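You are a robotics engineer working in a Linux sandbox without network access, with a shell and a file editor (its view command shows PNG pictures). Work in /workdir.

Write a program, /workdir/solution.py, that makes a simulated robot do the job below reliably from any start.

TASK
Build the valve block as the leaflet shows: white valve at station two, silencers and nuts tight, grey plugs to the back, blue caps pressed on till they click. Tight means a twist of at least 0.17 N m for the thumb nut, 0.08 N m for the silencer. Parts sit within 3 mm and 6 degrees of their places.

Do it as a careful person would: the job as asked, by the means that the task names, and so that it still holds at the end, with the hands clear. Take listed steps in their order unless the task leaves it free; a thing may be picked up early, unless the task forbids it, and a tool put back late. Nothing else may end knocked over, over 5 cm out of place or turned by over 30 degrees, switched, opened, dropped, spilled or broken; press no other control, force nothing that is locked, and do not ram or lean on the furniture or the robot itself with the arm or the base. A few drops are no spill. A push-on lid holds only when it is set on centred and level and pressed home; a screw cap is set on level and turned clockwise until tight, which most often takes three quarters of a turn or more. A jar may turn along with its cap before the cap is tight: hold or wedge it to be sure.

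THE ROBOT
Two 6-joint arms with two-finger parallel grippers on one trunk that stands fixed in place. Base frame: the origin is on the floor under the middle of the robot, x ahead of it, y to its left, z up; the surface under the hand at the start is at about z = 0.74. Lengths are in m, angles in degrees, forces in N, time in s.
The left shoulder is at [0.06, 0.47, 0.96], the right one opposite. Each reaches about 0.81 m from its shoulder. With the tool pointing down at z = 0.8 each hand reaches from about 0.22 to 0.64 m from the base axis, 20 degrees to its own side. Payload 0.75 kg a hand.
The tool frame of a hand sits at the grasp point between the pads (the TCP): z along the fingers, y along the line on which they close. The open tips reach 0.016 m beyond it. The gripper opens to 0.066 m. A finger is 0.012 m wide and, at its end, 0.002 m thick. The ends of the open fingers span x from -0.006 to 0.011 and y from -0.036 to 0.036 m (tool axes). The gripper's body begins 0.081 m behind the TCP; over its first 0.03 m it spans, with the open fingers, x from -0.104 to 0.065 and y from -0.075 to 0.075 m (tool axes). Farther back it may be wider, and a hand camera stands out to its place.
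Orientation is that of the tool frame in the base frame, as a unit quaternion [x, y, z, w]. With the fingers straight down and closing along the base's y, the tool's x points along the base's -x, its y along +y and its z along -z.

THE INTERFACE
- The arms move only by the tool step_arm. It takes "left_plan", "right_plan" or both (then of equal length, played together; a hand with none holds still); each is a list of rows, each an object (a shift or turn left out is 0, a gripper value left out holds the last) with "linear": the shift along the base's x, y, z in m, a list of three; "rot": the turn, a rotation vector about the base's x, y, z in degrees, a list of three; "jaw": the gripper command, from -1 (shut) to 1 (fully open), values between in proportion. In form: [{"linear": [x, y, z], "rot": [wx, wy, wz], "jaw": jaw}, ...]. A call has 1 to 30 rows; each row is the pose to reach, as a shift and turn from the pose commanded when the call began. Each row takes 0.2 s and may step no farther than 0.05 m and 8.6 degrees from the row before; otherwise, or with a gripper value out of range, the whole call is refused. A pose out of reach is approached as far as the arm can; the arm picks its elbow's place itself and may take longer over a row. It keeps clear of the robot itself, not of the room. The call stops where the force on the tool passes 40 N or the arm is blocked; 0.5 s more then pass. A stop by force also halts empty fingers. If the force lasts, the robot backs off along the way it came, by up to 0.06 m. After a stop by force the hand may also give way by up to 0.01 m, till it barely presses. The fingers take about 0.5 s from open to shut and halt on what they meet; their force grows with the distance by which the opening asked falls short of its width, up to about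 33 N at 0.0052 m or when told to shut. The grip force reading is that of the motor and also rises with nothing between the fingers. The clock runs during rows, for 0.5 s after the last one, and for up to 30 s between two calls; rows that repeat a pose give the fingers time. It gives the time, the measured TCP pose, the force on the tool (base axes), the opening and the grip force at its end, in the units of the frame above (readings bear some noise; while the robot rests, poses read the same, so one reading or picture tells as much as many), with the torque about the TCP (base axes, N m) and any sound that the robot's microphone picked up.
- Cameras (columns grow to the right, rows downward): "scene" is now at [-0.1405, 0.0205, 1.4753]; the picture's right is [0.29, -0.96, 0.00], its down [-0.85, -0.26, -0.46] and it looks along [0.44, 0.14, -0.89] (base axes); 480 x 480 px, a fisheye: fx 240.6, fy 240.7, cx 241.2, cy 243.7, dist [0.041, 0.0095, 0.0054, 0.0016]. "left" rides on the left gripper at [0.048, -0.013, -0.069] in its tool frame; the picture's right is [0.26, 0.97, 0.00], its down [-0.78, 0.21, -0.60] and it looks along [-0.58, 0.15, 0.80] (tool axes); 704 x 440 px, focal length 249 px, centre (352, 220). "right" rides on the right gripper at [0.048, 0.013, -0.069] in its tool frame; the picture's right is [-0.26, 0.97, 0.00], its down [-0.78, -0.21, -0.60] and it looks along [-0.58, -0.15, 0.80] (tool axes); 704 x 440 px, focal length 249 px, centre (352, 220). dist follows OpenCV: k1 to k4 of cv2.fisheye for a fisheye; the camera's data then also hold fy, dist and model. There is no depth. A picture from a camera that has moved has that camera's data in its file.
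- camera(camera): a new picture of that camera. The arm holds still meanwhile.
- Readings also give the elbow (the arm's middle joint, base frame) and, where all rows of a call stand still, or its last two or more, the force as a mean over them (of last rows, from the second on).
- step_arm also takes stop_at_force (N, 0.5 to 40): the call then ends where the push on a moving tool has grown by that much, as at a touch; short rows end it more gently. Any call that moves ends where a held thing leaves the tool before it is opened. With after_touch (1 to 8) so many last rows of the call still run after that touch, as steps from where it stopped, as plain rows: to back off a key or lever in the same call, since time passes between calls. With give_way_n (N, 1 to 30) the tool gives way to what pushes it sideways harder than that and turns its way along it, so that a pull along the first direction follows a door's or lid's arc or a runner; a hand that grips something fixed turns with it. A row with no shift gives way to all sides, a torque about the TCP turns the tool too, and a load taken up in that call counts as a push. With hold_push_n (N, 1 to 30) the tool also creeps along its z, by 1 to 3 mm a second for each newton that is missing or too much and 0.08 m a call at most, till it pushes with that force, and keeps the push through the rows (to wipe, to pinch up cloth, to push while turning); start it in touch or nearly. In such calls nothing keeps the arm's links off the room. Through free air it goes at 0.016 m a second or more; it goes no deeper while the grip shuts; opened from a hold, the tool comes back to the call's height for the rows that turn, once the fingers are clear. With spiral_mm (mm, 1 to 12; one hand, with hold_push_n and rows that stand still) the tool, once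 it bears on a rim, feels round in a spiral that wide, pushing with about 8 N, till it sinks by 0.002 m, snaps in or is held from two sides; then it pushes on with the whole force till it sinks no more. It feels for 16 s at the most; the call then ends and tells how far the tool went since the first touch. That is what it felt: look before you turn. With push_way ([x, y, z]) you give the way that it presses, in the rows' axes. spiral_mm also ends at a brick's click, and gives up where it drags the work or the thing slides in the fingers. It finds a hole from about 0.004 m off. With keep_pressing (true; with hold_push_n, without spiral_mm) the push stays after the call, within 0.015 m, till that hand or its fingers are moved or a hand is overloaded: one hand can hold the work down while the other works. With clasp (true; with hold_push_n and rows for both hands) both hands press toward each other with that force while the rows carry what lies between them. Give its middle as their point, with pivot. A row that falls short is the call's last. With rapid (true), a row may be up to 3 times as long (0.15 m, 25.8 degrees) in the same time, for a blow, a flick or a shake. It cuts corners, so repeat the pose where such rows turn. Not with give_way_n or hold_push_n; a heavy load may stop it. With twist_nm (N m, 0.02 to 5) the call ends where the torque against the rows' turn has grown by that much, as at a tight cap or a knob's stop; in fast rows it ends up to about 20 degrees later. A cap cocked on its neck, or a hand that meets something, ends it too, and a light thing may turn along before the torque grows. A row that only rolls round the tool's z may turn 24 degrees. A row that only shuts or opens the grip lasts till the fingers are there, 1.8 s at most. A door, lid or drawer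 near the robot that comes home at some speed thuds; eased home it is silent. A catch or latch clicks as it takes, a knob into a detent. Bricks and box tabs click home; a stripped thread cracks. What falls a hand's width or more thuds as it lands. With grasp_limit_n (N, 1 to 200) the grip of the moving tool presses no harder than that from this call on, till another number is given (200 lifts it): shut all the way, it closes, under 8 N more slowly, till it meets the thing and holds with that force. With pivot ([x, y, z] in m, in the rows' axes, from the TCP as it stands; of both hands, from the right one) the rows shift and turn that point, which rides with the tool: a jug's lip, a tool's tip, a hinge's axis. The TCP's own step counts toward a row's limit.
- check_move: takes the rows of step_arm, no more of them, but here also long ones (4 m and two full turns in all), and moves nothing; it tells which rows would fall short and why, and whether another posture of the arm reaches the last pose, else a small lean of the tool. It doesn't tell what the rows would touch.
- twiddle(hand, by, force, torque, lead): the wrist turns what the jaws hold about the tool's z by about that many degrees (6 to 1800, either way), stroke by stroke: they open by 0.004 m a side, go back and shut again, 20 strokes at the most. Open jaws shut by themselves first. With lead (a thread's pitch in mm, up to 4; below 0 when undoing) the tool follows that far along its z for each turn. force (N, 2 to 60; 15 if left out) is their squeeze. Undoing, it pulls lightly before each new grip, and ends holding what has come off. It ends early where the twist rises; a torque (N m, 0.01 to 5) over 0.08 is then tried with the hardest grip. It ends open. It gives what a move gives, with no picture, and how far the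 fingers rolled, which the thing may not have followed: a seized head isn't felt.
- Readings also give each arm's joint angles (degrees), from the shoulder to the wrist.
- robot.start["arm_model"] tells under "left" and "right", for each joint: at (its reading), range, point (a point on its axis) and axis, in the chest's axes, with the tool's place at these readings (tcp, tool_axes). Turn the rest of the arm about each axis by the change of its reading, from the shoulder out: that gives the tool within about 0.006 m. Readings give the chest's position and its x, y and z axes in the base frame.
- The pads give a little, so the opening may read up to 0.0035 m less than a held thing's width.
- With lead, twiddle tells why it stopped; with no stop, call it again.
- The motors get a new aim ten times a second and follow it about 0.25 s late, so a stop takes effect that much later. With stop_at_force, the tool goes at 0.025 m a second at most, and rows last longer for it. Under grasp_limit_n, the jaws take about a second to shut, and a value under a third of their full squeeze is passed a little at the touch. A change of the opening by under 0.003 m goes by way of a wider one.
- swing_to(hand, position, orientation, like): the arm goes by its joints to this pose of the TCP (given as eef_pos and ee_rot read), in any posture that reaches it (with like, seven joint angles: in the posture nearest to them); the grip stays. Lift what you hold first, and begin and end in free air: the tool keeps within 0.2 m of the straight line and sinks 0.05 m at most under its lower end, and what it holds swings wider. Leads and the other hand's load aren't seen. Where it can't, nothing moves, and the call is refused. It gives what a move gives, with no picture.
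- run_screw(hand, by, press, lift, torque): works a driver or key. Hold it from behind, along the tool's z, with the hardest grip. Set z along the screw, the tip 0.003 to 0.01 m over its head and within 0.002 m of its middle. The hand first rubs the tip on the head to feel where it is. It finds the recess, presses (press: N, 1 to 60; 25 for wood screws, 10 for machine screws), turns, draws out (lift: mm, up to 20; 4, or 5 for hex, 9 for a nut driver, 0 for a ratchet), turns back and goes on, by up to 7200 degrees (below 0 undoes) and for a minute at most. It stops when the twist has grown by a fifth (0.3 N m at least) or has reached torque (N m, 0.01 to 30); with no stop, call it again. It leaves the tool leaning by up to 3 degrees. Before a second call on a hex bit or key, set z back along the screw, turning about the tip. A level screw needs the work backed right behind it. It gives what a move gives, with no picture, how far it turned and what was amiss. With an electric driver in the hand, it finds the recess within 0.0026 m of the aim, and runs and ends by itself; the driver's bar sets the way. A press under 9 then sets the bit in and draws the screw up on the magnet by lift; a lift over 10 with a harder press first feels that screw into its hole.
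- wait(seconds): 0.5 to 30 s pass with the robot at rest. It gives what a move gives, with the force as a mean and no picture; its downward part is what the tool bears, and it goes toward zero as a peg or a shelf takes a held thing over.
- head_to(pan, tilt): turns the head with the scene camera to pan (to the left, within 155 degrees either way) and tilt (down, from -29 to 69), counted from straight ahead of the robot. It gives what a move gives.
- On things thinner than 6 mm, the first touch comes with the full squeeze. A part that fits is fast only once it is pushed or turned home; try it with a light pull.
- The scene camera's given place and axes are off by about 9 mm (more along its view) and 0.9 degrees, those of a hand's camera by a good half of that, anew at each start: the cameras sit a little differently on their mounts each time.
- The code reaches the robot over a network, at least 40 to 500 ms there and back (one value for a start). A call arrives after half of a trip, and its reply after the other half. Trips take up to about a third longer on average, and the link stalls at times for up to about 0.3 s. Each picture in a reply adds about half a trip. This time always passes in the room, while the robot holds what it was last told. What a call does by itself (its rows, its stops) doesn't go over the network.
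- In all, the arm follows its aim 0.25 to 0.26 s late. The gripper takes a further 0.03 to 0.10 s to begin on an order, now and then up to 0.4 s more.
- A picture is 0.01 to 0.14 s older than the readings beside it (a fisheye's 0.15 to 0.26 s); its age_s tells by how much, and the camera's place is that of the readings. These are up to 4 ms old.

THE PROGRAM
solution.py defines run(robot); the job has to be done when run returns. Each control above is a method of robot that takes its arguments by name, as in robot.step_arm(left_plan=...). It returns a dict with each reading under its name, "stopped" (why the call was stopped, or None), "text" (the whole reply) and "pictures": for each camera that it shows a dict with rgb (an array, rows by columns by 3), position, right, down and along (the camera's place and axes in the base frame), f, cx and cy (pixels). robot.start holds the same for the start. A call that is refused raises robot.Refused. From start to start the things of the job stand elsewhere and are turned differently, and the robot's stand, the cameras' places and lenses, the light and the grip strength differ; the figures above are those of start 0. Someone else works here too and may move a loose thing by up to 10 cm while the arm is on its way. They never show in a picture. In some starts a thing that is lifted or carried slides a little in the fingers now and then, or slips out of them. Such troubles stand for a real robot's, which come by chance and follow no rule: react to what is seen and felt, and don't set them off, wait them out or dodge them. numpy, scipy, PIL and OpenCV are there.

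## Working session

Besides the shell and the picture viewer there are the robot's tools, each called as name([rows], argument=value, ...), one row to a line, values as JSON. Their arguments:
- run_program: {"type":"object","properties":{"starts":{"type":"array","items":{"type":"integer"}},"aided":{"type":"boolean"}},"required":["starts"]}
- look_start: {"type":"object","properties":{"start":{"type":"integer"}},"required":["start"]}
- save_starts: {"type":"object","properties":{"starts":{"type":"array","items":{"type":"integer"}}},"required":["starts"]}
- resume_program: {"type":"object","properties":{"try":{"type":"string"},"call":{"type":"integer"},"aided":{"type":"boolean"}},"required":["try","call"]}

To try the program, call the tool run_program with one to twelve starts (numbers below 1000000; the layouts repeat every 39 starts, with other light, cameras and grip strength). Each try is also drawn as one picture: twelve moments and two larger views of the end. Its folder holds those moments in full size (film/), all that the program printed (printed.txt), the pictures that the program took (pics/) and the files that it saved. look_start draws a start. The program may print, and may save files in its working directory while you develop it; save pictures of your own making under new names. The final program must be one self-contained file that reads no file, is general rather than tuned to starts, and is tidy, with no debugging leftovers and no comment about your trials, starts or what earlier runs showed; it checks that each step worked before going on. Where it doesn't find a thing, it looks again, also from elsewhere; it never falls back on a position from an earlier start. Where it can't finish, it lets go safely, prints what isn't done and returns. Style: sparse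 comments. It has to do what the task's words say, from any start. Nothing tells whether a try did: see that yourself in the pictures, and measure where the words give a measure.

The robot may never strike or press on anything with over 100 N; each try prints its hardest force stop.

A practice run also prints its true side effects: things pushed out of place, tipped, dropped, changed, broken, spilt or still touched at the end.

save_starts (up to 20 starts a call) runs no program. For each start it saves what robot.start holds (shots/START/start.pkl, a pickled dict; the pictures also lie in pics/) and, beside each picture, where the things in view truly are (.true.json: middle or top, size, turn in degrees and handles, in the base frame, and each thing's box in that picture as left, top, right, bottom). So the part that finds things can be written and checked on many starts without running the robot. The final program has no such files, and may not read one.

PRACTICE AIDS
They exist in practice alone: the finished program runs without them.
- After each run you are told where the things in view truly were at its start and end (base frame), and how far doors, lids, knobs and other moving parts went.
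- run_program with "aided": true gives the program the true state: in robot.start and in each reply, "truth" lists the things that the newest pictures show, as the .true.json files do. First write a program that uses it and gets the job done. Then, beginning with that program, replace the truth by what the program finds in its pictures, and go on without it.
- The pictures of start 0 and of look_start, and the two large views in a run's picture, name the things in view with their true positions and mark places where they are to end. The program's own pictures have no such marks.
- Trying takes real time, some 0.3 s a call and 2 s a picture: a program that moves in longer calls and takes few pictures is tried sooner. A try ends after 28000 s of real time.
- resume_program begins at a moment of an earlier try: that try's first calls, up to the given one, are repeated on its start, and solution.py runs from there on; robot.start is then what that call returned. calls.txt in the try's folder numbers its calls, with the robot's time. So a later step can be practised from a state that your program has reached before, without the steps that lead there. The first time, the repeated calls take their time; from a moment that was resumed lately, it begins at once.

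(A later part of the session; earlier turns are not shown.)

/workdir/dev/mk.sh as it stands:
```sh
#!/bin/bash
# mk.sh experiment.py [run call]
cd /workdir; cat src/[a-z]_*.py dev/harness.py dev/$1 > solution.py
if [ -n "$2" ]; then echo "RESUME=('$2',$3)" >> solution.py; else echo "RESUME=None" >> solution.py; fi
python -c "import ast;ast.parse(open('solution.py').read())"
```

```bash
cd /workdir; cat src/i_bench.py
```

```text
# ---------------------------------------------------------------- the bench

PARK = {"left": tr(300, 620, 1000) @ DOWN, "right": tr(300, -620, 1000) @ DOWN}
FIT_FLOOR = spread(0.25, 0.25, 0.25, 0.08, 0.08, 0.08)
# Only a view of both its ends tells the bar's place along its length and its distance.
BAR_PLAY = spread(0.05, 1, 0.05, 1, 3, 1.5)
# Views on an arm's own side of the manifold: x, y from the manifold, distance, turn and lean.
MANIFOLD_VIEWS = [(0, 280, 0, 0), (90, 230, -60, 0), (100, 210, 70, 0), (30, 230, 0, 35)]
TABLE_VIEWS = [(x, y, 280, 0, 0) for x, y in ((300, 60), (300, 330), (470, 300), (610, 360), (660, 130))]


class Bench:
    """What is known of the things on the table, and how the arms move among them and look at them."""

    def __init__(self, robot):
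        self.robot, self.belief = robot, Belief()
        self.arms = [Arm(robot, hand, self.belief) for hand in HANDS]
        self.manifold = Thing("manifold", np.eye(4))
        self.things, self.table_points, self.last_loss = [self.manifold], None, None

    def others(self, *without):
        return [t for t in self.things if t not in without]

    def loose(self, kind=None):
        return [t for t in self.things if t.seat is None and t.kind in PINCHES and kind in (None, t.kind)]

    def mounted(self):
        return [t for t in self.things if t.seat is not None]

    def place_assembly(self):
        self.manifold.T = self.belief.manifold()
        for thing in self.mounted():
            thing.T = self.manifold.T @ thing.seat

    def assembly(self):
        shape = Shape().join(self.manifold.shape, np.eye(4))
        for thing in self.mounted():
            shape.join(thing.shape, thing.seat)
        return shape

    def route(self, arm, goal):
        """Joint angles that lead over everything on the table to the goal."""
        relief = Relief(self.others(arm.held))
        points = np.vstack(hand_points(round(arm.width)))
        if arm.held:
            points = np.vstack([points, apply(arm.grip, arm.held.shape.edges[:, :3])])
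        line = np.linspace(arm.q, goal, 2 * rows_between(arm.hand, arm.q, goal, 30) + 1)
        tools = [arm.tool(q) for q in line]
        height = max(T[2, 3] - relief.over(apply(T, points), 4) for T in tools) + 25
        path = [arm.raised(q, height) for q in line[::2]]
        up = [arm.raised(arm.q, z) for z in np.arange(tools[0][2, 3] + 12, height - 8, 25)]
        down = [arm.raised(goal, z) for z in np.arange(tools[-1][2, 3], height - 8, 25)]
        return up + path[:len(up) > 0] + path + path[-1:] * (len(down) > 0) + down[::-1]

    def travel(self, arm, T):
        for other in self.arms:
            if other is not arm:
                self.park(other)
        if arm.run_in(T, self.route(arm, arm.joints(T) - arm.sides_for(T))):
            raise Trouble("the arm was stopped on its way")

    def park(self, arm):
        if norm((arm.tool() - PARK[arm.hand])[:3, 3]) > 70 and arm.move(self.route(arm, arm.joints(PARK[arm.hand]))):
            raise Trouble("the arm was stopped on its way")

    def view(self, target, distance=260, turn=0, lean=0, arm=None):
        """Takes a picture of a point, with the nearer arm unless one is given."""
        arm = arm or min(self.arms, key=lambda a: norm(target - SHOULDER[a.hand]))
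        T = viewpoint(arm, Relief(self.others(arm.held)), target, distance, turn, lean)
        if T is not None:
            self.travel(arm, T)
            if not arm.held and arm.width < OPEN - 3:
                arm.jaws(OPEN)
        return arm.look()

    def tour(self, views, arms=None):
        for arm in arms or self.arms:
            side = 1 if arm.hand == "left" else -1
            for x, y, distance, turn, lean in views:
                yield self.view(np.array([x, self.manifold.T[1, 3] + side * y, TABLE + 15]), distance, side * turn, lean, arm)

    def see_manifold(self, picture, reach=4):
        """Finds the manifold in a picture and learns from it. Returns whether it was found."""
        belief, arm, q, assumed = self.belief, picture.arm, picture.q, picture.camera
        shape, others = self.assembly(), [t for t in self.things if t is arm.held and t.seat is None]
        load = gravity(arm.hand, q)

        def view(x):
            return assumed @ inv(belief.tool(arm.hand, q, load, x) @ arm.mount @ belief.lens(arm.hand, x)) @ belief.manifold(x)

        A, T = belief.slopes(view, arm.hand, belief.x), view(belief.x)
        cov = A @ belief.cov @ A.T + FIT_FLOOR
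        fit = picture.fit(shape, T, cov, (4, 3, 2, 2), others)
        wide = cov + spread(reach, reach, 0, 0, 0, reach / 2)
        shift, turns = np.sqrt(max(wide[0, 0], wide[1, 1])), min(15, round(np.sqrt(wide[5, 5]) / 1.5))
        radii = (10, 8, 6, 4, 3, 2, 2, 2) if shift > 8 else (6, 4, 3, 2, 2, 2)
        starts = picture.search(shape, T, 2.7 * shift, 3, 3 * np.arange(-turns, turns + 1), others)
        moved = max((picture.fit(shape, T, wide, radii, others, start) for start in starts + [T]), key=lambda f: f.quality)
        if max(fit.quality, moved.quality) < (0.48 if shift > 8 else 0.33) or moved.seen < 30 + 3 * reach:
            return False
        if moved.quality > fit.quality + 0.04:
            belief.doubt_manifold(reach, reach / 2)
            fit = moved
        belief.update(view, arm.hand, fit, FIT_FLOOR)
        self.place_assembly()
        picture.camera = arm.camera(q)
        return True

    def follow(self, picture):
        """Finds the manifold again after work that may have nudged it."""
        self.belief.doubt_manifold(0.7, 0.3)
        return self.see_manifold(picture)

    def find_manifold(self, arm=None):
        for turn in (0, 50, -50):
            picture = self.view(self.manifold.T[:3, 3], 280, turn, arm=arm)
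            if self.see_manifold(picture) or self.see_manifold(picture, 40):
                return
        raise Trouble("the manifold wasn't found")

    def face_manifold(self, pictures):
        """Tells the manifold's front from its back by where the dark ports show."""
        ports, brighter = np.c_[PORTS, [DECK] * 2], 0
        for picture in pictures:
            here, there = (picture.pixels(apply(self.manifold.T @ rz(a), ports)) for a in (0, 180))
            both = picture.free(here) & picture.free(there[::-1])
            brighter += (sample(picture.image, here) - sample(picture.image, there[::-1]))[both].sum()
        if brighter > 0:
            self.belief.put_manifold(self.manifold.T @ rz(180), 0, 0)
            self.place_assembly()

    def overview(self):
        """Parks both arms and finds the manifold and the leaflet with the scene camera."""
        lines = {arm: (arm.q, arm.joints(PARK[arm.hand])) for arm in self.arms}
        rows = max(rows_between(arm.hand, *line) for arm, line in lines.items()) + 1
        play({arm: list(np.linspace(*line, rows + 1)[1:]) for arm, line in lines.items()})
        for pan, tilt in ((0, 50), (20, 60), (-20, 40)):
            self.robot.head_to(pan=pan, tilt=tilt)
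            (T, score), leaflet = find_in_scene(self.robot.camera(camera="scene")["pictures"]["scene"])
            if score > 0.7:
                self.belief.put_manifold(T, 14, 2)
                self.place_assembly()
                return Thing("leaflet", *leaflet)
        raise Trouble("the manifold wasn't found")

    def calibrate(self, pictures, earlier):
        """Learns an arm's errors from its pictures, in one order after another till they all agree."""
        belief, results = self.belief, []
        x, cov = belief.x, belief.cov
        for first in range(len(pictures)):
            belief.x, belief.cov, used = x.copy(), cov.copy(), list(earlier)
            for picture in pictures[first:] + pictures[:first]:
                used.append(picture.renewed())
                if self.see_manifold(picture):
                    self.face_manifold([p.renewed() for p in used])
            qualities = [p.renewed().fit(self.manifold.shape, belief.manifold(), FIT_FLOOR, (2, 2)).quality for p in pictures]
            results.append((np.mean(qualities), belief.x, belief.cov))
            if min(qualities) > 0.66:
                break
        quality, belief.x, belief.cov = max(results, key=lambda result: result[0])
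        self.place_assembly()
        return quality

    def survey(self):
        leaflet = self.overview()
        self.things.append(leaflet)
        behind, pictures = inv(self.manifold.T) @ leaflet.T, []
        for arm in self.arms:
            views = list(self.tour([(self.manifold.T[0, 3], *view) for view in MANIFOLD_VIEWS], [arm]))
            self.calibrate(views, pictures)
            for picture in self.tour(TABLE_VIEWS, [arm]):
                self.see_manifold(picture)
                views.append(picture)
            pictures += views
        pictures = [picture.renewed() for picture in pictures]
        leaflet.T = place_leaflet(pictures, self.manifold.T @ rz(180 * (yaw_of(self.manifold.T) > 0)) @ behind)
        for kind in KINDS:
            found = [thing for picture in pictures for thing in sightings(picture, kind, self.things)]
            self.gather(found, 0.4 if kind in PINCHES else 0.25)
        self.find_missing()
        hull = ConvexHull([t.middle()[:2] for t in self.things]).equations
        grid = lattice(range(270, 700, 10), range(-500, 501, 10), [TABLE])
        self.table_points = grid[(grid[:, :2] @ hull[:, :2].T + hull[:, 2] < 10).all(1)]

    def lacking(self, kind):
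        return COUNTS[kind] - sum(t.kind == kind for t in self.things)

    def gather(self, found, least):
        """Takes the best sightings for the things that aren't known yet."""
        for thing in sorted(found, key=SCORE, reverse=True):
            apart = all(norm(thing.middle() - t.middle()) > 16 for t in self.things if t.kind not in ("rest", "holder"))
            if self.lacking(thing.kind) and apart and thing.score > least:
                self.things.append(thing)

    def forget(self, thing):
        self.things.remove(thing)
        self.last_loss = np.r_[thing.middle()[:2], TABLE]

    def missing(self):
        return [kind for kind in KINDS if kind in PINCHES and self.lacking(kind)]

    def hunt_at(self, point):
        if self.missing():
            pictures = [self.view(point, *how) for how in ((220, 80), (220, 0), (220, -80), (330, 0))]
            for picture in pictures:
                self.follow(picture)
            for kind in self.missing():
                seats = [self.manifold.T @ seat for other, seat in STEPS if other == kind]
                self.gather(list(Hunt(pictures, kind, self.things).sightings(point, seats)), 0.33)

    def find_missing(self):
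        """Looks for lost parts where the last one went missing, then all over the table and the manifold."""
        loss, self.last_loss, found = self.last_loss, None, []
        if loss is not None:
            self.hunt_at(loss)
        for dx, dy, turn in ((70, -70, -30), (0, 130, 30), (100, 50, 0)):
            for arm, (x, y, *_) in itertools.product(self.arms, TABLE_VIEWS):
                for picture in self.tour([(x + dx, y + dy, 240, turn, 0)] if self.missing() else [], [arm]):
                    found += [thing for kind in self.missing() for thing in sightings(picture, kind, self.things)]
                    self.gather(found, 0.4)
            faint = [t for t in sorted(found, key=SCORE) if self.lacking(t.kind) and t.score > 0.15][-1:]
            for point in [t.middle() for t in faint] + [apply(self.manifold.T, (-3 * turn, 0, DECK))]:
                self.hunt_at(point)
            found = []

    def hover(self, thing):
        """How far a thing is thought to be over the table or the holder that must be bearing it."""
        height = apply(thing.T, thing.shape.points)[:, 2].min() - TABLE
        holders = [apply(t.T, t.shape.points) for t in self.things if t.kind == "holder"]
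        if thing.kind == "silencer" and tilt_of(thing.T) < 20 and any(gap(P, thing.middle()) < 0 for P in holders):
            return height - 7
        return height * (height < 6)

    def locate(self, picture, thing):
        """Finds a loose thing anew from close by. Returns whether it lies as it was thought to."""
        others, middle = self.others(thing), thing.middle()
        ray = (middle - picture.camera[:3, 3]) / (middle[2] - picture.camera[2, 3])
        yaws = (-6, -3, 0, 3, 6) if KINDS[thing.kind].period or tilt_of(thing.T) > 45 else [0]
        heights = np.array([-1, 0, 1]) * min(5, thing.shape.radius / 12) - self.hover(thing)
        starts = [picture.search(thing.shape, pose(z * ray) @ thing.T, 12, 1.5, yaws, others, 1) for z in heights]
        best = best_match(picture, thing.kind, sum(starts, [thing.T]), spread(3, 3, 1.5, 1, 1, 5), others, (5, 4, 3, 2, 2, 2), 0.55)
        nearby = [t for t in sightings(picture, thing.kind, others) if norm(t.middle() - middle) < 40 and t.score > best.score + 0.06]
        best = max([best] + nearby, key=SCORE)
        if best.score < 0.28:
            self.forget(thing)
            raise Trouble(f"the {thing.kind} isn't where it was")
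        change = inv(thing.T) @ best.T
        if not KINDS[thing.kind].period and tilt_of(change) < 45:
            change = change @ rz(-yaw_of(change))
        thing.T = thing.T @ change
        return abs(self.hover(thing)) < 5.5 and norm(thing.middle() - middle) < 16 and norm(turn_of(change)) < 12

    def see_held(self, picture):
        """Measures how the held part sits in the fingers."""
        arm = picture.arm
        thing, pads = arm.held, arm.tool() @ tr(*PAD)
        T = arm.tool() @ arm.grip
        cov = about(inv(T) @ pads, BAR_PLAY if thing.kind == "bar" else spread(2, 0.7, 2, 1.5, 4, 1.5))
        slides = [pads @ pose((x, 0, z), (0, a, 0)) @ inv(pads) @ T for x, z, a in lattice((0, -4, 4), (0, -4, 4), (0, -10, 10))]
        fits = [picture.fit(thing.shape, T, cov, (6, 4, 3, 2, 2, 2), start=start) for start in slides]
        fit = max(fits, key=lambda f: f.quality + 0.08 * (f is fits[0]))
        if fit.quality < 0.3:
            raise Trouble(f"the {thing.kind} doesn't sit right in the fingers")
        thing.T = fit.T
        arm.grip = inv(arm.tool()) @ fit.T

    def off_seat(self, picture, thing):
        """A mounted part's pose as seen from its seat, or None if it doesn't show there."""
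        others = self.others(thing)
        starts = [thing.T @ tr(z=z) @ rz(a) for z, a in ((0, 0), (4, 0), (8, 0), (0, 10), (0, -10))]
        fits = [picture.fit(thing.shape, T, spread(1, 1, 1.5, 1.5, 1.5, 4), (4, 3, 2, 2), others) for T in starts]
        fit = max(fits, key=lambda f: f.quality + 0.08 * (f is fits[0]))
        if fit.quality < 0.3:
            return None
        off = inv(thing.T) @ fit.T
        return off if KINDS[thing.kind].period else off @ rz(-yaw_of(off))
```

```bash
cd /workdir; cat src/j_job.py src/k_run.py
```

```text
# ---------------------------------------------------------------- the job

PROBES = ((0, 0), (0, 0), (0, 0), (1.5, 0), (-1.5, 0), (0, 1.2), (0, -1.2))
BAR_PROBES = ((0, 0), (0, 0), (1.6, 0), (-1.6, 0), (3.2, 0), (-3.2, 0))


class Job(Bench):
    site = None

    def steps_left(self):
        return [(kind, seat) for kind, seat in STEPS if all(norm((t.seat - seat)[:3, 3]) > 1 for t in self.mounted())]

    def places(self, kind, rests, relief):
        """Poses in which a part could be set down on free parts of the table or the rest."""
        points, spots = self.table_points, []
        room = relief.room(points) - min(SHAPES[kind].radius, 30)
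        left, right = (np.maximum(520, norm(points - SHOULDER[hand], axis=1)) for hand in HANDS)
        both = np.maximum(left, right)
        for far, count, least, apart, worth in ((both, 5, 16, 70, 4), (both, 9, 4, 40, 2), (left, 11, 16, 70, 4), (right, 13, 16, 70, 4)):
            for k in np.argsort(far - worth * np.minimum(room, 45)):
                if len(spots) < count and room[k] > least and all(norm(points[k] - spot) > apart for spot in spots):
                    spots.append(points[k])
        poses = [tr(*spot) @ rz(a) @ rest for spot in spots for a in range(0, 360, 30) for rest in rests]
        ribs = [tr(*t.T[:2, 3], TABLE + 15) @ rz(yaw_of(t.T) + a) @ tr(y=y) for t in self.things
                for a in (0, 180) for y in (-28, 28) if t.kind == "rest" and kind in LONG]
        return [T for level, lot in ((TABLE, poses), (TABLE + 20, ribs)) for T in lot
                if relief.over(apply(T, SHAPES[kind].edges[:, :3]) * [1, 1, 0], 4) >= -level]

    def next_move(self, things, seat, lane=(), spare_grips=()):
        """The first move on the cheapest way to bring one of the things to the seat, or out of the lane."""
        kind, arms = things[0].kind, self.arms
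        staying = self.others(*things) if len(things) == 1 else self.things
        grips, relief, later = [*grips_for(kind), *spare_grips], Relief(staying), Relief(staying, lane)
        picks = np.array([grip_costs(arms, grips, t.T, Relief(self.others(t)), 12) for t in things])
        seats, ends = seat_costs(arms, kind, self.manifold.T, seat, relief)
        ends = np.pad(ends, ((0, 0), (0, 0), (0, len(spare_grips))), constant_values=np.inf)
        goals, handling = [(None, T) for T in seats], HANDLING * (1 + max(t.handled for t in things) ** 2 / 2)
        if lane or (picks.min(0) + ends.min(0)).min() > handling and picks.min() < np.inf:
            rests = KINDS[kind].rests if max(tilt_of(t.T) for t in things) > 45 else KINDS[kind].rests[:1]
            places = self.places(kind, rests, later)
            puts = np.min([[grip_costs(arms, grips, tr(z=fall) @ T, relief, 12) + fall for T in places]
                           for fall in ((0, 11, 24) if kind == "seal" else [0])], axis=0).reshape(-1, 2, len(grips))
            again = np.array([grip_costs(arms, grips, tr(x=6) @ T, later, 16) for T in places]).reshape(puts.shape)
            onward = direct = np.minimum(ends.min(0), 100) if lane else ends.min(0)
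            for _ in range(3):
                through = puts + handling + (np.maximum(again, puts) + onward).min((1, 2), keepdims=True)
                onward = np.minimum(direct, through.min(0, initial=np.inf))
            ends = np.vstack([ends + (np.inf if lane else 0), through])
            goals += [(T, None) for T in places]
        costs = picks[:, None] + ends
        thing, goal, arm, grip = np.unravel_index(costs.argmin(), costs.shape)
        return Move(things[thing], arms[arm], grips[grip], *goals[goal]) if costs.min() < np.inf else None

    def move_aside(self, thing, lane, site):
        seat = min((seat for kind, seat in STEPS if kind == thing.kind), key=lambda s: norm((site @ s - thing.T)[:2, 3]))
        return self.next_move([thing], inv(self.manifold.T) @ site @ seat, lane + block_before(thing.kind, site))

    def early_move(self):
        """A move that takes away a part which the growing block would shut in."""
        fixed, site = self.others(*self.loose()), self.manifold.T
        for thing in self.loose():
            now, later = (grip_costs(self.arms, grips_for(thing.kind), thing.T, Relief(fixed, block), 12).min()
                          for block in ([], block_before(thing.kind, site) + block_before(thing.kind, tr(8) @ site)))
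            if later > now + 100 and (move := self.move_aside(thing, [self.lane(site)], site)):
                return move
        return None

    def clearing_move(self, things, seat):
        """A move that takes away a part without which the seat could be filled."""
        for other in sorted(self.loose(), key=lambda t: norm(t.middle() - things[0].middle()))[1:]:
            self.things.remove(other)
            helps = self.next_move([t for t in things if t is not other], seat)
            self.things.append(other)
            lane = [t.middle() + lattice((-45, 45), (-45, 45), [0]) for t in (other, *things)]
            if helps and (move := self.move_aside(other, lane, self.manifold.T)):
                return move
        return None

    def pick(self, arm, thing, grip):
        """Returns False, with the hand empty, if the thing turns out to lie otherwise."""
        relief, T = Relief(self.others(thing)), thing.T @ grip.T
        views = np.array([tr(z=up) @ T @ tr(z=-back) for up, back in ((10, 50), (30, 50), (60, 50), (50, 20), (40, 0))])
        if thing.kind == "bar":
            views = np.vstack([pose(108 * unit(T[:3, 0] * [1, 1, 0]) - 36 * T[:3, 0]) @ views, views])
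        self.travel(arm, views[np.argmin(np.isinf(arm.strain(views) + relief.crowding(tr(z=-10) @ views, OPEN)))])
        arm.jaws(OPEN)
        if not self.locate(arm.look(), thing):
            return False
        openings = [min(OPEN, grip.width + play) for play in (24, 18, 12)]
        arm.jaws(min(openings, key=lambda width: relief.crowding((thing.T @ grip.T)[None], width)[0]))
        for _ in range(3):
            arm.home_in(tr(z=-2) @ over_table(thing.T @ grip.T, grip.width, 1.5), PAD, 1.3)
            cov = BAR_PLAY if thing.kind == "bar" else doubt(thing.shape, thing.T, spread(2, 2, 1, 1, 1, 1))
            fit = arm.look().fit(thing.shape, thing.T, cov, (8, 6, 4, 3, 2, 2), self.others(thing))
            if fit.quality < 0.33:
                arm.lift(40)
                return False
            thing.T = fit.T
            if norm(arm.miss(thing.T @ grip.T, PAD)[:3] / (1, 1, 1.5 + 2 * arm.fell_short)) < 2.2:
                break
        if arm.force[2] > 10:
            arm.unload()
        arm.jaws(0)
        if abs(arm.width + 1 - grip.width) > 3.5:
            arm.jaws(openings[-1])
            arm.lift(40)
            return False
        pads = tr(*PAD)
        off = twist_of(inv(arm.tool() @ pads) @ thing.T @ grip.T @ pads) * [1, 0, 1, 0.5, 1, 0]
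        arm.held, arm.grip, arm.source = thing, pads @ pose(off[:3], off[3:]) @ inv(grip.T @ pads), thing.T
        return True

    def let_go(self, arm, play):
        arm.unload()
        arm.jaws(arm.width + play)
        arm.held = None
        arm.lift(55)

    def put(self, arm, place):
        def lowest():
            return over_table(place @ inv(arm.grip), arm.width)

        thing, middle = arm.held, apply(place, arm.held.shape.middle)
        self.travel(arm, tr(z=22) @ lowest())
        with contextlib.suppress(Trouble):
            self.see_held(arm.look())
        point = apply(arm.grip, thing.shape.middle)
        arm.home_in(tr(z=6) @ lowest(), point, 4)
        arm.sink(pose(arm.miss(lowest(), point)[:3] * [-1, -1, 0]) @ lowest(), point, 8)
        miss = arm.miss(lowest(), point)
        if -miss[2] > 12:
            self.table_points = self.table_points[norm((self.table_points - middle)[:, :2], axis=1) > 30]
            raise Trouble(f"the {thing.kind} doesn't come down on the table")
        thing.T = pose(miss[:3] * [-1, -1, 0]) @ yawed(middle, -miss[5]) @ place
        thing.handled += 1
        self.let_go(arm, 13)

    def set_down(self, arm):
        relief, grip = Relief(self.others(arm.held)), Grip(inv(arm.grip), arm.width, 0)
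        places = self.places(arm.held.kind, KINDS[arm.held.kind].rests, relief)
        costs = [grip_costs([arm], [grip], T, relief, 12)[0, 0] + tilt_of(T) for T in places]
        back = 0 if arm.held.kind in LONG and arm.source[2, 3] < TABLE + 22 else 1e3
        self.put(arm, [arm.source, *places][np.argmin([back, *costs])])

    def aim_at_seat(self, arm, seat, close=False):
        """Looks at the held part and the manifold. Returns the tool's pose with the part on its seat."""
        picture = arm.look()
        self.see_held(picture)
        if not (self.follow(picture) or close):
            raise Trouble("the manifold isn't where it was")
        T = self.manifold.T @ seat
        if not KINDS[arm.held.kind].period:
            T = T @ rz(yaw_of(inv(T) @ arm.tool() @ arm.grip))
        return T @ inv(arm.grip)

    def depth_error(self, arm, seat):
        """A part that has missed rests at a known height, which tells how far its distance was misjudged."""
        foot, eye = (arm.tool() @ arm.grip)[:3, 3], arm.camera()[:3, 3]
        off = foot[2] - (TABLE + seat[2, 3] + ENTRIES[arm.held.kind][0] - 0.5)
        return (foot - eye) / (foot - eye)[2] * off * (1.5 < abs(off) < 5)

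    def insert(self, arm, seat):
        """Brings the held part onto its pins, stud or port."""
        kind = arm.held.kind
        lead_in, on = ENTRIES[kind]
        goal, error = self.manifold.T @ seat @ inv(arm.grip), 0
        for attempt, probe in enumerate(BAR_PROBES if kind == "bar" else PROBES):
            if kind in TWISTS:
                goal = goal @ rz(-160 - arm.joints(goal)[5])
            self.travel(arm, tr(z=lead_in + 16) @ goal)
            goal = self.aim_at_seat(arm, seat)
            if kind in TWISTS and (norm(arm.grip[:2, 3]) > 4 or tilt_of(DOWN @ arm.grip) > 7):
                raise Trouble(f"the {kind} sits askew in the fingers")
            aim = pose((goal[:3, :2] @ probe + error) * [1, 1, 0]) @ goal
            arm.home_in(tr(z=lead_in) @ aim, arm.grip[:3, 3], 0.9)
            arm.sink(aim, arm.grip[:3, 3], guided=(lead_in - 5) * (kind not in TWISTS))
            miss = arm.miss(self.aim_at_seat(arm, seat, close=True), arm.grip[:3, 3])
            if -miss[2] < on and norm(miss[:2]) < 2 + arm.held.shape.radius / 20 and self.make_fast(arm):
                return
            error = self.depth_error(arm, seat) * (attempt % 2 == 1 and kind != "bar")
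            arm.lift(lead_in + 10)
            if kind == "nut" and attempt and -miss[2] < 2 and norm(miss[:2]) < 2:
                arm.grip = arm.grip @ tr(z=14) @ rx(180)
                raise Trouble("the nut is upside down")
        raise Trouble(f"the {kind} doesn't go on")

    def make_fast(self, arm):
        """Presses a cap till it clicks, or starts a thread and tries it with a light pull."""
        if arm.held.kind == "cap":
            for push in (20, 26, 32):
                if arm.snapped:
                    break
                arm.ease(push)
            arm.ease(5)
            return arm.snapped
        if arm.held.kind in TWISTS:
            arm.ease(6)
            arm.roll(165, twist_nm=0.08)
            for _ in range(2):
                height = arm.tool()[2, 3]
                arm.lift(6)
                if arm.tool()[2, 3] < height + 3:
                    return True
            return False
        return True

    def take_hold(self, arm, thing, height, roll):
        """Grips a part on its thread anew, with the wrist rolled to that angle. Returns whether it holds."""
        width, point = PINCHES[thing.kind][0][1], PAD * [0.4, 1, 1]

        def aim():
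            T = thing.T @ tr(z=height) @ DOWN @ tr(*-point)
            return T @ yawed(point, roll - arm.joints(T)[5])

        arm.ease()
        arm.jaws(width + 6)
        if arm.miss(aim(), point)[2] > 4:
            arm.lift(20)
        arm.roll(roll)
        self.follow(arm.look())
        miss = arm.miss(aim(), point)
        if norm(miss[:3] / (1, 1, 2.5)) > 1.3 or norm(miss[3:5]) > 1.5:
            arm.home_in(tr(z=-2.5) @ aim(), point, 0.8, thing.shape.points[:, 2].max() + 7 - height)
            arm.ease()
        arm.jaws(0)
        return abs(arm.width + 1.7 - width) < 2.7

    def tighten(self, arm, thing):
        """Runs a started thread down and turns it on in short steps. Returns whether it came tight."""
        height, twist = TWISTS[thing.kind]
        across = wrap(arm.joints(self.manifold.T @ pose(thing.seat[:3, 3]) @ DOWN)[5], 180)
        for _ in range(4):
            for _ in range(8):
                if self.take_hold(arm, thing, PINCHES[thing.kind][0][0][2, 3], -163) and arm.roll(165, twist_nm=0.07):
                    break
            twists = []
            for _ in range(4):
                if self.take_hold(arm, thing, height, across - 14):
                    for _ in range(7):
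                        arm.roll(arm.aim[5] + 4)
                        twists.append(arm.torque[2])
                        if sum(t >= twist for t in twists[-3:]) > 1:
                            return True
                    if np.mean(twists[-4:]) < 0.09:
                        break
        return False

    def sits_well(self, picture, thing):
        off = self.off_seat(picture, thing)
        return off is not None and norm(off[:3, 3]) < 2.7 and norm(turn_of(off)) < 4.5

    def secure(self, arm, seat):
        """Tightens the part on the seat if it has a thread, lets go of it and checks it."""
        thing, arm.held = arm.held, None
        thing.seat, done = seat, False
        self.place_assembly()
        try:
            tight = thing.kind in TWISTS and self.tighten(arm, thing)
            self.let_go(arm, 8)
            arm.jaws(OPEN)
            fast = tight or thing.kind == "cap" and arm.snapped
            views = itertools.chain([arm.look()], (self.view(thing.middle(), 170, turn, arm=arm) for turn in (0, 60, -60)))
            done = any(self.follow(picture) and self.sits_well(picture, thing) or fast for picture in views)
        finally:
            thing.seat = seat if done else None
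        if not done:
            raise Trouble(f"the {thing.kind} doesn't sit right")
        if thing.kind in TWISTS and not tight:
            print(f"Not sure that the {thing.kind} at {seat[0, 3]:.0f} mm is tight.")

    def carry_out(self, move):
        if move is None:
            raise Trouble("there is no way to handle a part")
        thing, arm, grip, place, seat = move
        if not self.pick(arm, thing, grip):
            return
        arm.snapped = False
        started = seat is not None and thing.kind in TWISTS and norm((thing.T - self.manifold.T @ seat)[:3, 3]) < 9
        if not (started and self.make_fast(arm)):
            if arm.lift(40) or arm.width < 5:
                raise Trouble(f"the {thing.kind} wasn't lifted")
            if seat is None:
                self.put(arm, place)
                return
            self.insert(arm, seat)
        self.secure(arm, seat)

    def advance(self):
        """Makes one move toward filling the next seat."""
        kind, seat = self.steps_left()[0]
        if not self.loose(kind):
            self.find_missing()
        deck = apply(self.manifold.T, self.manifold.shape.points)
        things = [t for t in self.loose(kind) if gap(deck, t.middle()) < 0][:1] or self.loose(kind)
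        if not things:
            raise Trouble(f"a {kind} wasn't found")
        move = (self.early_move() or self.next_move(things, seat) or self.clearing_move(things, seat)
                or self.next_move(things, seat, spare_grips=rough_grips(kind)))
        if move is None:
            self.forget(things[0])
        self.carry_out(move)

    def lane(self, T):
        """The corners of the strip of table that the manifold sweeps on its way to T."""
        corners = lattice((-175, 175), (-75, 75), (0, 10))
        return np.vstack([apply(self.manifold.T, corners * [0.9, 0.6, 1]), apply(T, corners)])

    def in_lane(self, T, margin=0):
        planes = ConvexHull(self.lane(T)[:, :2]).equations
        return [t for t in self.others(self.manifold, *self.mounted())
                if (apply(t.T, t.shape.edges[:, :3])[:, :2] @ planes[:, :2].T + planes[:, 2] < margin).all(1).any()]

    def best_site(self):
        """A better place for the manifold, if it is worth the work and its posts are still free."""
        picks = {kind: [grip_costs(self.arms, grips_for(kind), t.T) for t in sorted(self.loose(kind), key=lambda t: t.T[1, 3])]
                 for kind in PINCHES}

        def work(T):
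            way = norm((T - self.manifold.T)[:2, 3])
            if way and any(t.kind not in PINCHES for t in self.in_lane(T, -5)):
                return np.inf
            clearing = sum(HANDLING * (3 if t.kind in LONG else 1) for t in self.in_lane(T))
            total = (way > 0) * (25 + way / 4 + clearing + max(0, 440 - T[0, 3]))
            for kind in PINCHES:
                seats = sorted((seat for k, seat in self.steps_left() if k == kind), key=lambda seat: (T @ seat)[1, 3])
                for pick, seat in zip(picks[kind], seats):
                    ends = seat_costs(self.arms, kind, tr(18 if way else 8) @ T, seat)[1].min(0)
                    total += min((pick + ends).min() - min(pick.min(), 1e3), ends.min() + (100 if kind == "seal" else 20), 1e3)
            return total

        here = self.manifold.T
        square = np.clip(wrap(-90 - yaw_of(here), 180), -15, 15)
        sites = [tr(-pull, side * pull) @ here @ rz(square * min(1, pull / 60)) for pull, side in lattice(range(30, 200, 20), (-0.3, 0, 0.3))]
        best = min([here] + sites * len(self.loose("bar")), key=work)
        return None if best is here else best

    def drag(self, stud, by):
        """Draws one end of the manifold along by its post."""
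        grips, T = pinches(tr(*stud, 52), range(0, 360, 15), 16, 0), self.manifold.T
        post = [c for c in self.manifold.shape.corners if norm(c[:, :2].mean(0) - stud) < 1]
        relief = Relief(self.others(self.manifold), [apply(T, c) for c in self.manifold.shape.corners if not any(c is p for p in post)])
        along = abs(np.array([(T @ grip.T)[:3, 1] for grip in grips]) @ unit(by))
        costs = grip_costs(self.arms, grips, T, relief, 18) + grip_costs(self.arms, grips, pose(by) @ T) / 3 + 60 * (1 - along)
        if costs.min() == np.inf:
            raise Trouble("the manifold is out of reach")
        k, n = np.unravel_index(costs.argmin(), costs.shape)
        arm, grip = self.arms[k], grips[n]
        self.travel(arm, tr(z=55) @ T @ grip.T)
        arm.jaws(40)
        if not self.see_manifold(arm.look()):
            raise Trouble("the manifold isn't where it was")
        arm.home_in(tr(z=-2) @ self.manifold.T @ grip.T, PAD, 2)
        arm.jaws(0)
        arm.ease()
        start = arm.tool()
        arm.move([arm.joints(pose(s * (by + 14 * unit(by))) @ start) for s in np.r_[np.linspace(0.1, 1, 10), 1]])
        arm.ease()
        moved = self.manifold.T[:3, :3].T @ -arm.miss(start, PAD)[:3]
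        arm.jaws(34)
        arm.lift(60)
        self.belief.put_manifold(self.manifold.T @ tr(moved[0], 0.63 * moved[1]) @ rz(0.23 * moved[1] * np.sign(stud[0])), 8, 3)
        self.place_assembly()
        self.find_manifold(arm)

    def bring_manifold(self):
        """Clears the way or makes one pull toward the site."""
        ways = [apply(inv(self.manifold.T) @ self.site, (*stud, 0)) - (*stud, 0) for stud in STUDS]
        stud, (x, y, _) = max(zip(STUDS, ways), key=lambda pair: abs(pair[1][1]))
        if abs(y) < 12:
            self.site = self.best_site()
        elif in_way := [t for t in self.in_lane(self.site) if t.kind in PINCHES]:
            moves = (self.move_aside(thing, [self.lane(self.site)], self.site) for thing in in_way)
            self.carry_out(next(filter(None, moves), None))
        else:
            y = np.clip(y * (0.8 if min(abs(way[1]) for way in ways) > 20 else 1), -65, 65)
            self.drag(stud, self.manifold.T[:3, :2] @ (np.clip(x, -0.5 * abs(y), 0.5 * abs(y)), y))

    def recover(self):
        """Empties the hands and takes stock again."""
        for arm in self.arms:
            if arm.held and arm.width < 5:
                arm.held.T = arm.tool() @ arm.grip
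                self.forget(arm.held)
                arm.held = None
            if arm.held:
                self.find_manifold(arm)
                self.set_down(arm)
            elif arm.width < 30:
                arm.jaws(arm.width + 8)
        self.find_manifold()
        if self.last_loss is not None:
            uncovered = [t for t in self.mounted() if "valve" in t.kind and self.steps_left()[0][0] in ("valve", "white valve", "bar")]
            for thing in self.doubtful(uncovered):
                self.things.remove(thing)
            self.find_missing()
        self.site = self.best_site()

    def fill_seat(self):
        """Works on the next seat, through some troubles, till it is filled."""
        left, upset, troubles = len(self.steps_left()), False, 0
        for _ in range(45):
            try:
                if upset:
                    self.recover()
                upset = False
                if self.site is None:
                    self.advance()
                else:
                    self.bring_manifold()
                if len(self.steps_left()) < left:
                    return
            except (Trouble, self.robot.Refused) as trouble:
                print(f"Trouble: {trouble}.")
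                upset, troubles = True, troubles + 1
                if troubles > 8:
                    break
        raise Trouble("too many attempts have failed")

    def doubtful(self, left):
        """Those of the mounted parts that no view shows in their places."""
        for arm, turn in itertools.product(self.arms, (0, 70, -70)):
            if left:
                picture = self.view(np.mean([t.middle() for t in left], axis=0), 190, turn, 15, arm)
                left = [t for t in left if not self.sits_well(picture, t)] if self.follow(picture) else left
        return left

    def build(self):
        self.survey()
        self.site = self.best_site()
        while self.steps_left():
            self.fill_seat()
        for thing in self.doubtful(self.mounted()):
            print(f"Not sure that the {thing.kind} at {thing.seat[0, 3]:.0f} mm sits right.")

    def finish(self):
        """Empties the hands and takes them clear."""
        for arm in self.arms:
            with contextlib.suppress(Trouble, self.robot.Refused):
                if arm.held and arm.width > 5:
                    self.set_down(arm)
            with contextlib.suppress(Trouble, self.robot.Refused):
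                if not arm.held:
                    arm.jaws(max(30, arm.width))
                self.park(arm)


def run(robot):
    job = Job(robot)
    try:
        job.build()
    except (Trouble, robot.Refused) as trouble:
        left = ", ".join(kind for kind, _ in job.steps_left()) or "the last check"
        print(f"Stopped: {trouble}. Not done: {left}.")
    job.finish()
```

```bash
cd /workdir; cat dev/harness.py dev/ex1.py dev/ex2.py; cat dev/g.sh dev/r.sh
```

```text
# ======== dev harness
import pickle, time, os, sys, traceback
cv2.setNumThreads(1)
np.set_printoptions(linewidth=220, suppress=True, precision=2)
OUT = open('out.txt', 'w')
def log(*a):
    print('#%d' % REC.n, *[round(float(x), 2) if isinstance(x, (float, np.floating)) else x for x in a], file=OUT, flush=True)
class Rec:
    def __init__(s, robot):
        s.said = '', 0; s._r = robot; s.start = robot.start; s.Refused = robot.Refused; s.n = 0; s.log = []; s.truth = robot.start.get('truth'); s.last = robot.start
    def __getattr__(s, name):
        if name.startswith('__'): raise AttributeError(name)
        def f(**k):
            r = getattr(s._r, name)(**k); s.n += 1
            if r.get('truth') and name == 'camera': s.truth = r['truth']
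            if 'clock' in r: s.last = r
            s.log.append(dict(n=s.n, name=name, k=k, r={a: b for a, b in r.items() if a != 'pictures'}))
            ex = [l for l in r['text'].split('\n') if l and not l.startswith(('left_', 'right_', 'chest', 'head', 'clock', 'left joints', 'right joints', 'taken', 'stops so far'))]
            if ex and 'torque grew' not in ex[0] and (ex[0][:22] != s.said[0] or s.n > s.said[1] + 12): s.said = ex[0][:22], s.n; log('   >>', name, [e.replace('; the commanded pose is now the measured one', '').replace(', approached as far as the arm can', '') for e in ex])
            return r
        return f
def truth_pose(t):
    T = pose([t['centre'][0] * 1000, t['centre'][1] * 1000, t['foot_top_z'][0] * 1000]) @ rz(t['yaw'])
    return T @ tr(y={'valve coil': -5.5}.get(t['name'], 0))
NAMES = {'manifold': 'valve manifold', 'seal': 'seal plate', 'bar': 'clamp bar', 'valve': 'solenoid valve', 'white valve': 'solenoid valve', 'coil': 'valve coil', 'cap': 'coil cap', 'nut': 'thumb nut', 'silencer': 'silencer', 'rest': 'ribbed rest', 'holder': 'silencer holder', 'leaflet': 'leaflet'}
def truths():
    t = REC.truth or []
    return t['things'] if isinstance(t, dict) else t
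def true_near(kind, T):
    c = [t for t in truths() if NAMES[kind] == t['name']]
    return min(c, key=lambda t: norm((truth_pose(t) - T)[:3, 3])) if c else None
def rel_truth(kind, T):
    t, m = true_near(kind, T), true_near('manifold', T)
    if not t or not m: return None
    R = inv(truth_pose(m)) @ truth_pose(t)
    return np.r_[R[:3, 3], yaw_of(R), t['tilt']].round(1)
PICS = []
Thing.handled=0
_look = Arm.look
def look(self):
    p = _look(self); p.n = REC.n
    p.rec = dict(n=REC.n, hand=self.hand, q=self.q, width=self.width, camera=p.camera, tool=self.tool(), mount=self.mount, fits=[], truth=truths(),
                 things=[(t.kind, t.T, t.seat is not None, t is self.held) for t in JOB.things]); PICS.append(p.rec)
    return p
Arm.look = look
_upd = Belief.update
def upd(self, view, hand, fit, floor):
    d = twist_of(inv(view(self.x)) @ fit.T)
    if abs(d).max() > 2.5 and JOB.table_points is not None: log('manifold', hand, 'q', fit.quality, 'seen', int(fit.seen), d)
    _upd(self, view, hand, fit, floor)
Belief.update = upd
MOVES = []
_play = play
def play(plans, **o):
    before = {a: (a.q, a.aim) for a in plans}; r = _play(plans, **o)
    for a in plans: MOVES.append(dict(n=REC.n, hand=a.hand, q0=before[a][0], aim0=before[a][1], aims=np.array(plans[a]), q=a.q, held=a.held and a.held.kind, stopped=r, force=a.force, torque=a.torque))
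    return r
def hook(cls, name):
    def deco(f):
        g = getattr(cls, name); setattr(cls, name, lambda *a, **k: f(lambda: g(*a, **k), *a, **k))
    return deco
def P6(T): return np.r_[T[:3, 3], yaw_of(T), tilt_of(T)].round(1)
def mark(p, kind, T, q=1): p.rec['fits'].append((kind, None, inv(p.camera) @ T, q, 0))
QS = []
@hook(Picture, 'fit')
def _(go, *a, **k):
    f = go(); QS.append(f.quality); return f
Trouble.__init__ = lambda s, m: (log('TROUBLE', m), Exception.__init__(s, m))[1]
@hook(Bench, 'see_manifold')
def _(go, s, p, *a):
    QS.clear(); r = go(); mark(p, 'manifold', s.manifold.T)
    if not r and s.table_points is not None: log('  no manifold', max(QS))
    return r
@hook(Bench, 'gather')
def _(go, s, found, least):
    old = list(s.things); go()
    for t in s.others(*old):
        if t.score < 0.45 or s.table_points is not None: log('  found', t.kind, t.score, P6(t.T).round())
@hook(Bench, 'calibrate')
def _(go, s, ps, e):
    r = go(); log('CAL', r, s.belief.errors(ps[0].arm.hand)[:6].round(1)); return r
@hook(Bench, 'locate')
def _(go, s, p, t):
    T = t.T; QS.clear(); mark(p, t.kind, T, 0); r = go(); mark(p, t.kind, t.T); log('  locate', r, max(QS), twist_of(inv(T) @ t.T).round(1)); return r
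@hook(Bench, 'see_held')
def _(go, s, p):
    a = p.arm; G = a.grip; QS.clear(); mark(p, a.held.kind, a.tool() @ G, 0)
    try: go()
    finally:
        d = twist_of(tr(*-PAD) @ a.grip @ inv(G) @ tr(*PAD)).round(1); mark(p, a.held.kind, a.tool() @ a.grip)
        if abs(d).max() > 1 or max(QS) < .5: log('  held', max(QS), d)
@hook(Bench, 'off_seat')
def _(go, s, p, t):
    QS.clear(); r = go(); log('  SITS', t.kind, max(QS), r if r is None else P6(r), 'truth', rel_truth(t.kind, t.T)); mark(p, t.kind, t.T if r is None else t.T @ r); return r
@hook(Job, 'next_move')
def _(go, s, *a, **k):
    m = go()
    if m is None: return log('  no way', a[0][0].kind)
    A = m.thing.T @ m.grip.T; B = (m.place if m.seat is None else s.manifold.T @ m.seat) @ m.grip.T
    log('MOVE', m.thing.kind, m.arm.hand, 'w', m.grip.width, P6(m.thing.T).round(), 'lean', round(180 - tilt_of(A)), '->', P6(m.place).round() if m.seat is None else 'seat %s' % m.seat[0, 3], 'lean', round(180 - tilt_of(B)), m.arm.joints(B).round()); return m
@hook(Job, 'pick')
def _(go, s, arm, t, g):
    r = go(); log('  picked', r, QS[-1], 'w', arm.width, twist_of(tr(*-PAD) @ arm.grip @ g.T @ tr(*PAD)).round(1) if r else ''); return r
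@hook(Job, 'aim_at_seat')
def _(go, s, arm, seat, **k):
    r = go(); T = arm.tool() @ arm.grip; tt = rel_truth(arm.held.kind, T); S = np.r_[seat[:3, 3], 0, 0]
    log('  at', P6(inv(s.manifold.T) @ T) - S, 'truth', None if tt is None else tt - S, 'F', arm.force.round()); return r
@hook(Arm, 'home_in')
def _(go, s, T, point, *a):
    n = REC.n; m = s.miss(T, point); go()
    if REC.n - n > 6: log('  home', REC.n - n, m.round(1), s.miss(T, point).round(1))
@hook(Arm, 'roll')
def _(go, s, to, **k):
    r = go()
    if k and k.get("step", 23) > 5 and r: log("  roll", k, round(s.q[5]), s.torque[2], s.width, r[-75:-45])
    return r
@hook(Job, 'drag')
def _(go, s, stud, by):
    T = s.manifold.T; log('DRAG', stud, by.round()); go(); log('  dragged', (apply(s.manifold.T, (*stud, 0)) - apply(T, (*stud, 0))).round(), P6(s.manifold.T))
@hook(Job, 'best_site')
def _(go, s):
    r = go(); log('SITE', P6(s.manifold.T), *(() if r is None else ('->', P6(r), [t.kind for t in s.in_lane(r)]))); return r
@hook(Job, 'tighten')
def _(go, s, arm, t):
    n = REC.n; r = go(); log('  TIGHT', r, [float(m['torque'][2]) for m in MOVES if m['n'] > n and len(m['aims']) == 1 and abs(m['aims'][0][5] - m['aim0'][5] - 4) < 1e-6]); return r
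@hook(Job, 'take_hold')
def _(go, s, arm, t, h, roll):
    r = go()
    if not r: log('  bad hold', h, arm.width)
    return r
@hook(Job, 'fill_seat')
def _(go, s, *a):
    checkpoint(); go()
def freeze(o, memo):
    if id(o) in memo: return memo[id(o)]
    if o is REC: return ('@', 'REC')
    if isinstance(o, Shape):
        for n, x in SHAPES.items():
            if x is o: return ('@', 'SHAPES[%r]' % n)
    if isinstance(o, list): return [freeze(x, memo) for x in o]
    if isinstance(o, tuple): return ('#', type(o).__name__, [freeze(x, memo) for x in o])
    if isinstance(o, dict): return {k: freeze(x, memo) for k, x in o.items()}
    if type(o).__module__ == Job.__module__ and hasattr(o, '__dict__'):
        d = memo[id(o)] = {'@class': type(o).__name__}; d.update({k: freeze(x, memo) for k, x in o.__dict__.items()}); return d
    return o
def thaw(o, memo):
    if id(o) in memo: return memo[id(o)]
    if isinstance(o, tuple):
        if o[0] == '@': return eval(o[1])
        x = [thaw(x, memo) for x in o[2]]; return tuple(x) if o[1] == 'tuple' else globals()[o[1]](*x)
    if isinstance(o, list): return [thaw(x, memo) for x in o]
    if isinstance(o, dict):
        if '@class' not in o: return {k: thaw(x, memo) for k, x in o.items()}
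        c = globals()[o['@class']]; r = memo[id(o)] = c.__new__(c); r.__dict__.update({k: thaw(x, memo) for k, x in o.items() if k != '@class'}); return r
    return o
def checkpoint(tag=''):
    os.makedirs('ck', exist_ok=True); pickle.dump(freeze(JOB, {}), open('ck/%d.pkl' % REC.n, 'wb')); log('CK', tag, int(REC.last['clock']), 'cpu', int(time.process_time()), 'mb', __import__('resource').getrusage(0).ru_maxrss // 1024)
def run(robot):
    global REC, JOB
    REC = Rec(robot)
    try:
        if RESUME:
            REC.n = RESUME[1]; JOB = thaw(pickle.load(open('/workdir/runs/%s/ck/%d.pkl' % RESUME, 'rb')), {})
        else: JOB = Job(REC)
        main(JOB)
    except Exception:
        log(traceback.format_exc()); print(traceback.format_exc()[-500:])
    finally:
        pickle.dump(dict(log=REC.log, pics=PICS, moves=MOVES), open('log.pkl', 'wb'))
def main(job):
    if not RESUME: job.survey(); job.site = job.best_site()
    try:
        while job.steps_left(): job.fill_seat()
        checkpoint('end')
        log('DOUBTFUL', [t.kind for t in job.doubtful(job.mounted())])
    except Trouble: pass
    job.finish()
def main(job):
    # resume right after a loss, from the checkpoint before it
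    for a in job.arms: a.note(REC.start); a.aim = a.resting_aim(); a.sides = RUN_IN
    kind, seat = job.steps_left()[0]
    t = job.next_move(job.loose(kind), seat).thing; t.T = job.manifold.T @ seat; job.forget(t)
    job.recover(); job.fill_seat(); job.finish()
#!/bin/bash
# g.sh run [pattern] [width]
for d in /workdir/runs/$1*; do echo "== $(basename $d) $(grep CK $d/out.txt | tail -1)"; grep -E "${2:-TROUBLE|>>|SITE|DOUBT|Error}" $d/out.txt | grep -v "heard: snap" | cut -c1-${3:-170}; done
#!/bin/bash
# r.sh run_start from to [width]
awk -F'[# ]' -v a=$2 -v b=$3 '$2>=a && $2<=b' /workdir/runs/$1/out.txt | cut -c1-${4:-170} | tr -s ' '
```

```bash
cd /workdir; cut -c1-170 runs/044_start47/out.txt; ls runs | tail -70 | tr '\n' ' '; df -h /workdir | tail -1; du -sh runs
```

```text
#252 MOVE seal right w 56 [ 543. -364.  756.   95.    0.] lean 0 -> seat 0.0 lean 0 [ 53.  53.  59.  -5.  70. -37.]
#264   found seal 0.84 [427. -53. 780. -91.  21.]
#264 SITE [412.  -37.  740.  -90.8   0. ]
#264 CK  507 cpu 17 mb 183
#264   no way seal
#264   no way seal
#264   no way seal
#264   no way seal
#264   no way seal
#264   no way seal
#264   no way seal
#264   no way seal
#264   no way seal
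#264   no way seal
#264   no way seal
#264   no way seal
#264   no way seal
#264   no way seal
#264   no way seal
#264   no way seal
#264 MOVE seal right w 55 [427. -53. 780. -91.  21.] lean 7 -> [ 546. -364.  755.  -85.    0.] lean 14 [ 15.  52.  66.  -3.  77. -82.]
#267   locate True 0.81 [-0.6 -0.3 -1.3 -0.4  0.4  0.1]
#280   home 12 [  6.1   0.8 -65.    0.2   0.3   0.3] [ 0.3 -0.6 -4.7  0.4  0.4 -0.4]
#283   picked True 0.67 w 53.5 [ 4.3  0.   2.4 -0.4  0.6 -0. ]
#286   held 0.68 [-0.3 -0.9 -0.6  0.5 -0.1  1.1]
#296 MOVE seal right w 56 [ 545. -363.  755.  -86.    0.] lean 0 -> seat 0.0 lean 0 [ 53.  53.  59.  -5.  70. -37.]
#299   locate True 0.9 [-0.4  2.5 -0.6  0.2  0.2  0.4]
#306   picked True 0.77 w 54.9 [ 1.2 -0.  -1.2 -0.2 -0.3  0. ]
#309   at [ 0.3 -0.2 22.8 -0.1  0.2] truth [ 0.  0. 22.  0.  0.] F [-0. -1.  2.]
#316   at [-0.1  0.5  2.4  0.   0.3] truth [-1. -0.  2.  0.  1.] F [-5. -8. 14.]
#321   SITS seal 0.86 [-0.1  0.2 -0.7 -0.1  0.5] truth [ 0.  0. 30.  0.  0.]
027_start38 027_start7 028_start31 029_start31 030_start31 031_start0 031_start14 031_start8 032_start8 033_start8 034_start8 035_start8 036_start8 037_start8 038_start0 038_start14 038_start8 039_start40 039_start41 039_start43 039_start44 039_start45 039_start48 039_start49 039_start50 040_start51 040_start52 040_start54 040_start55 040_start56 040_start57 040_start58 040_start59 041_start22 041_start24 041_start25 041_start26 041_start27 041_start29 041_start30 041_start32 041_start33 041_start34 041_start35 041_start36 042_start22 042_start26 042_start28 042_start36 042_start37 042_start47 042_start53 042_start55 042_start56 042_start58 042_start59 042_start66 043_start22 043_start26 043_start28 043_start36 043_start37 043_start47 043_start53 043_start55 043_start56 043_start58 043_start59 043_start66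 044_start47 /dev/vda        252G  4.9G   77G   6% /
3.2G	runs
```

```bash
cd /workdir/dev; ./mk.sh ex1.py; tail -3 ../solution.py
```

```text
    except Trouble: pass
    job.finish()
RESUME=None
```

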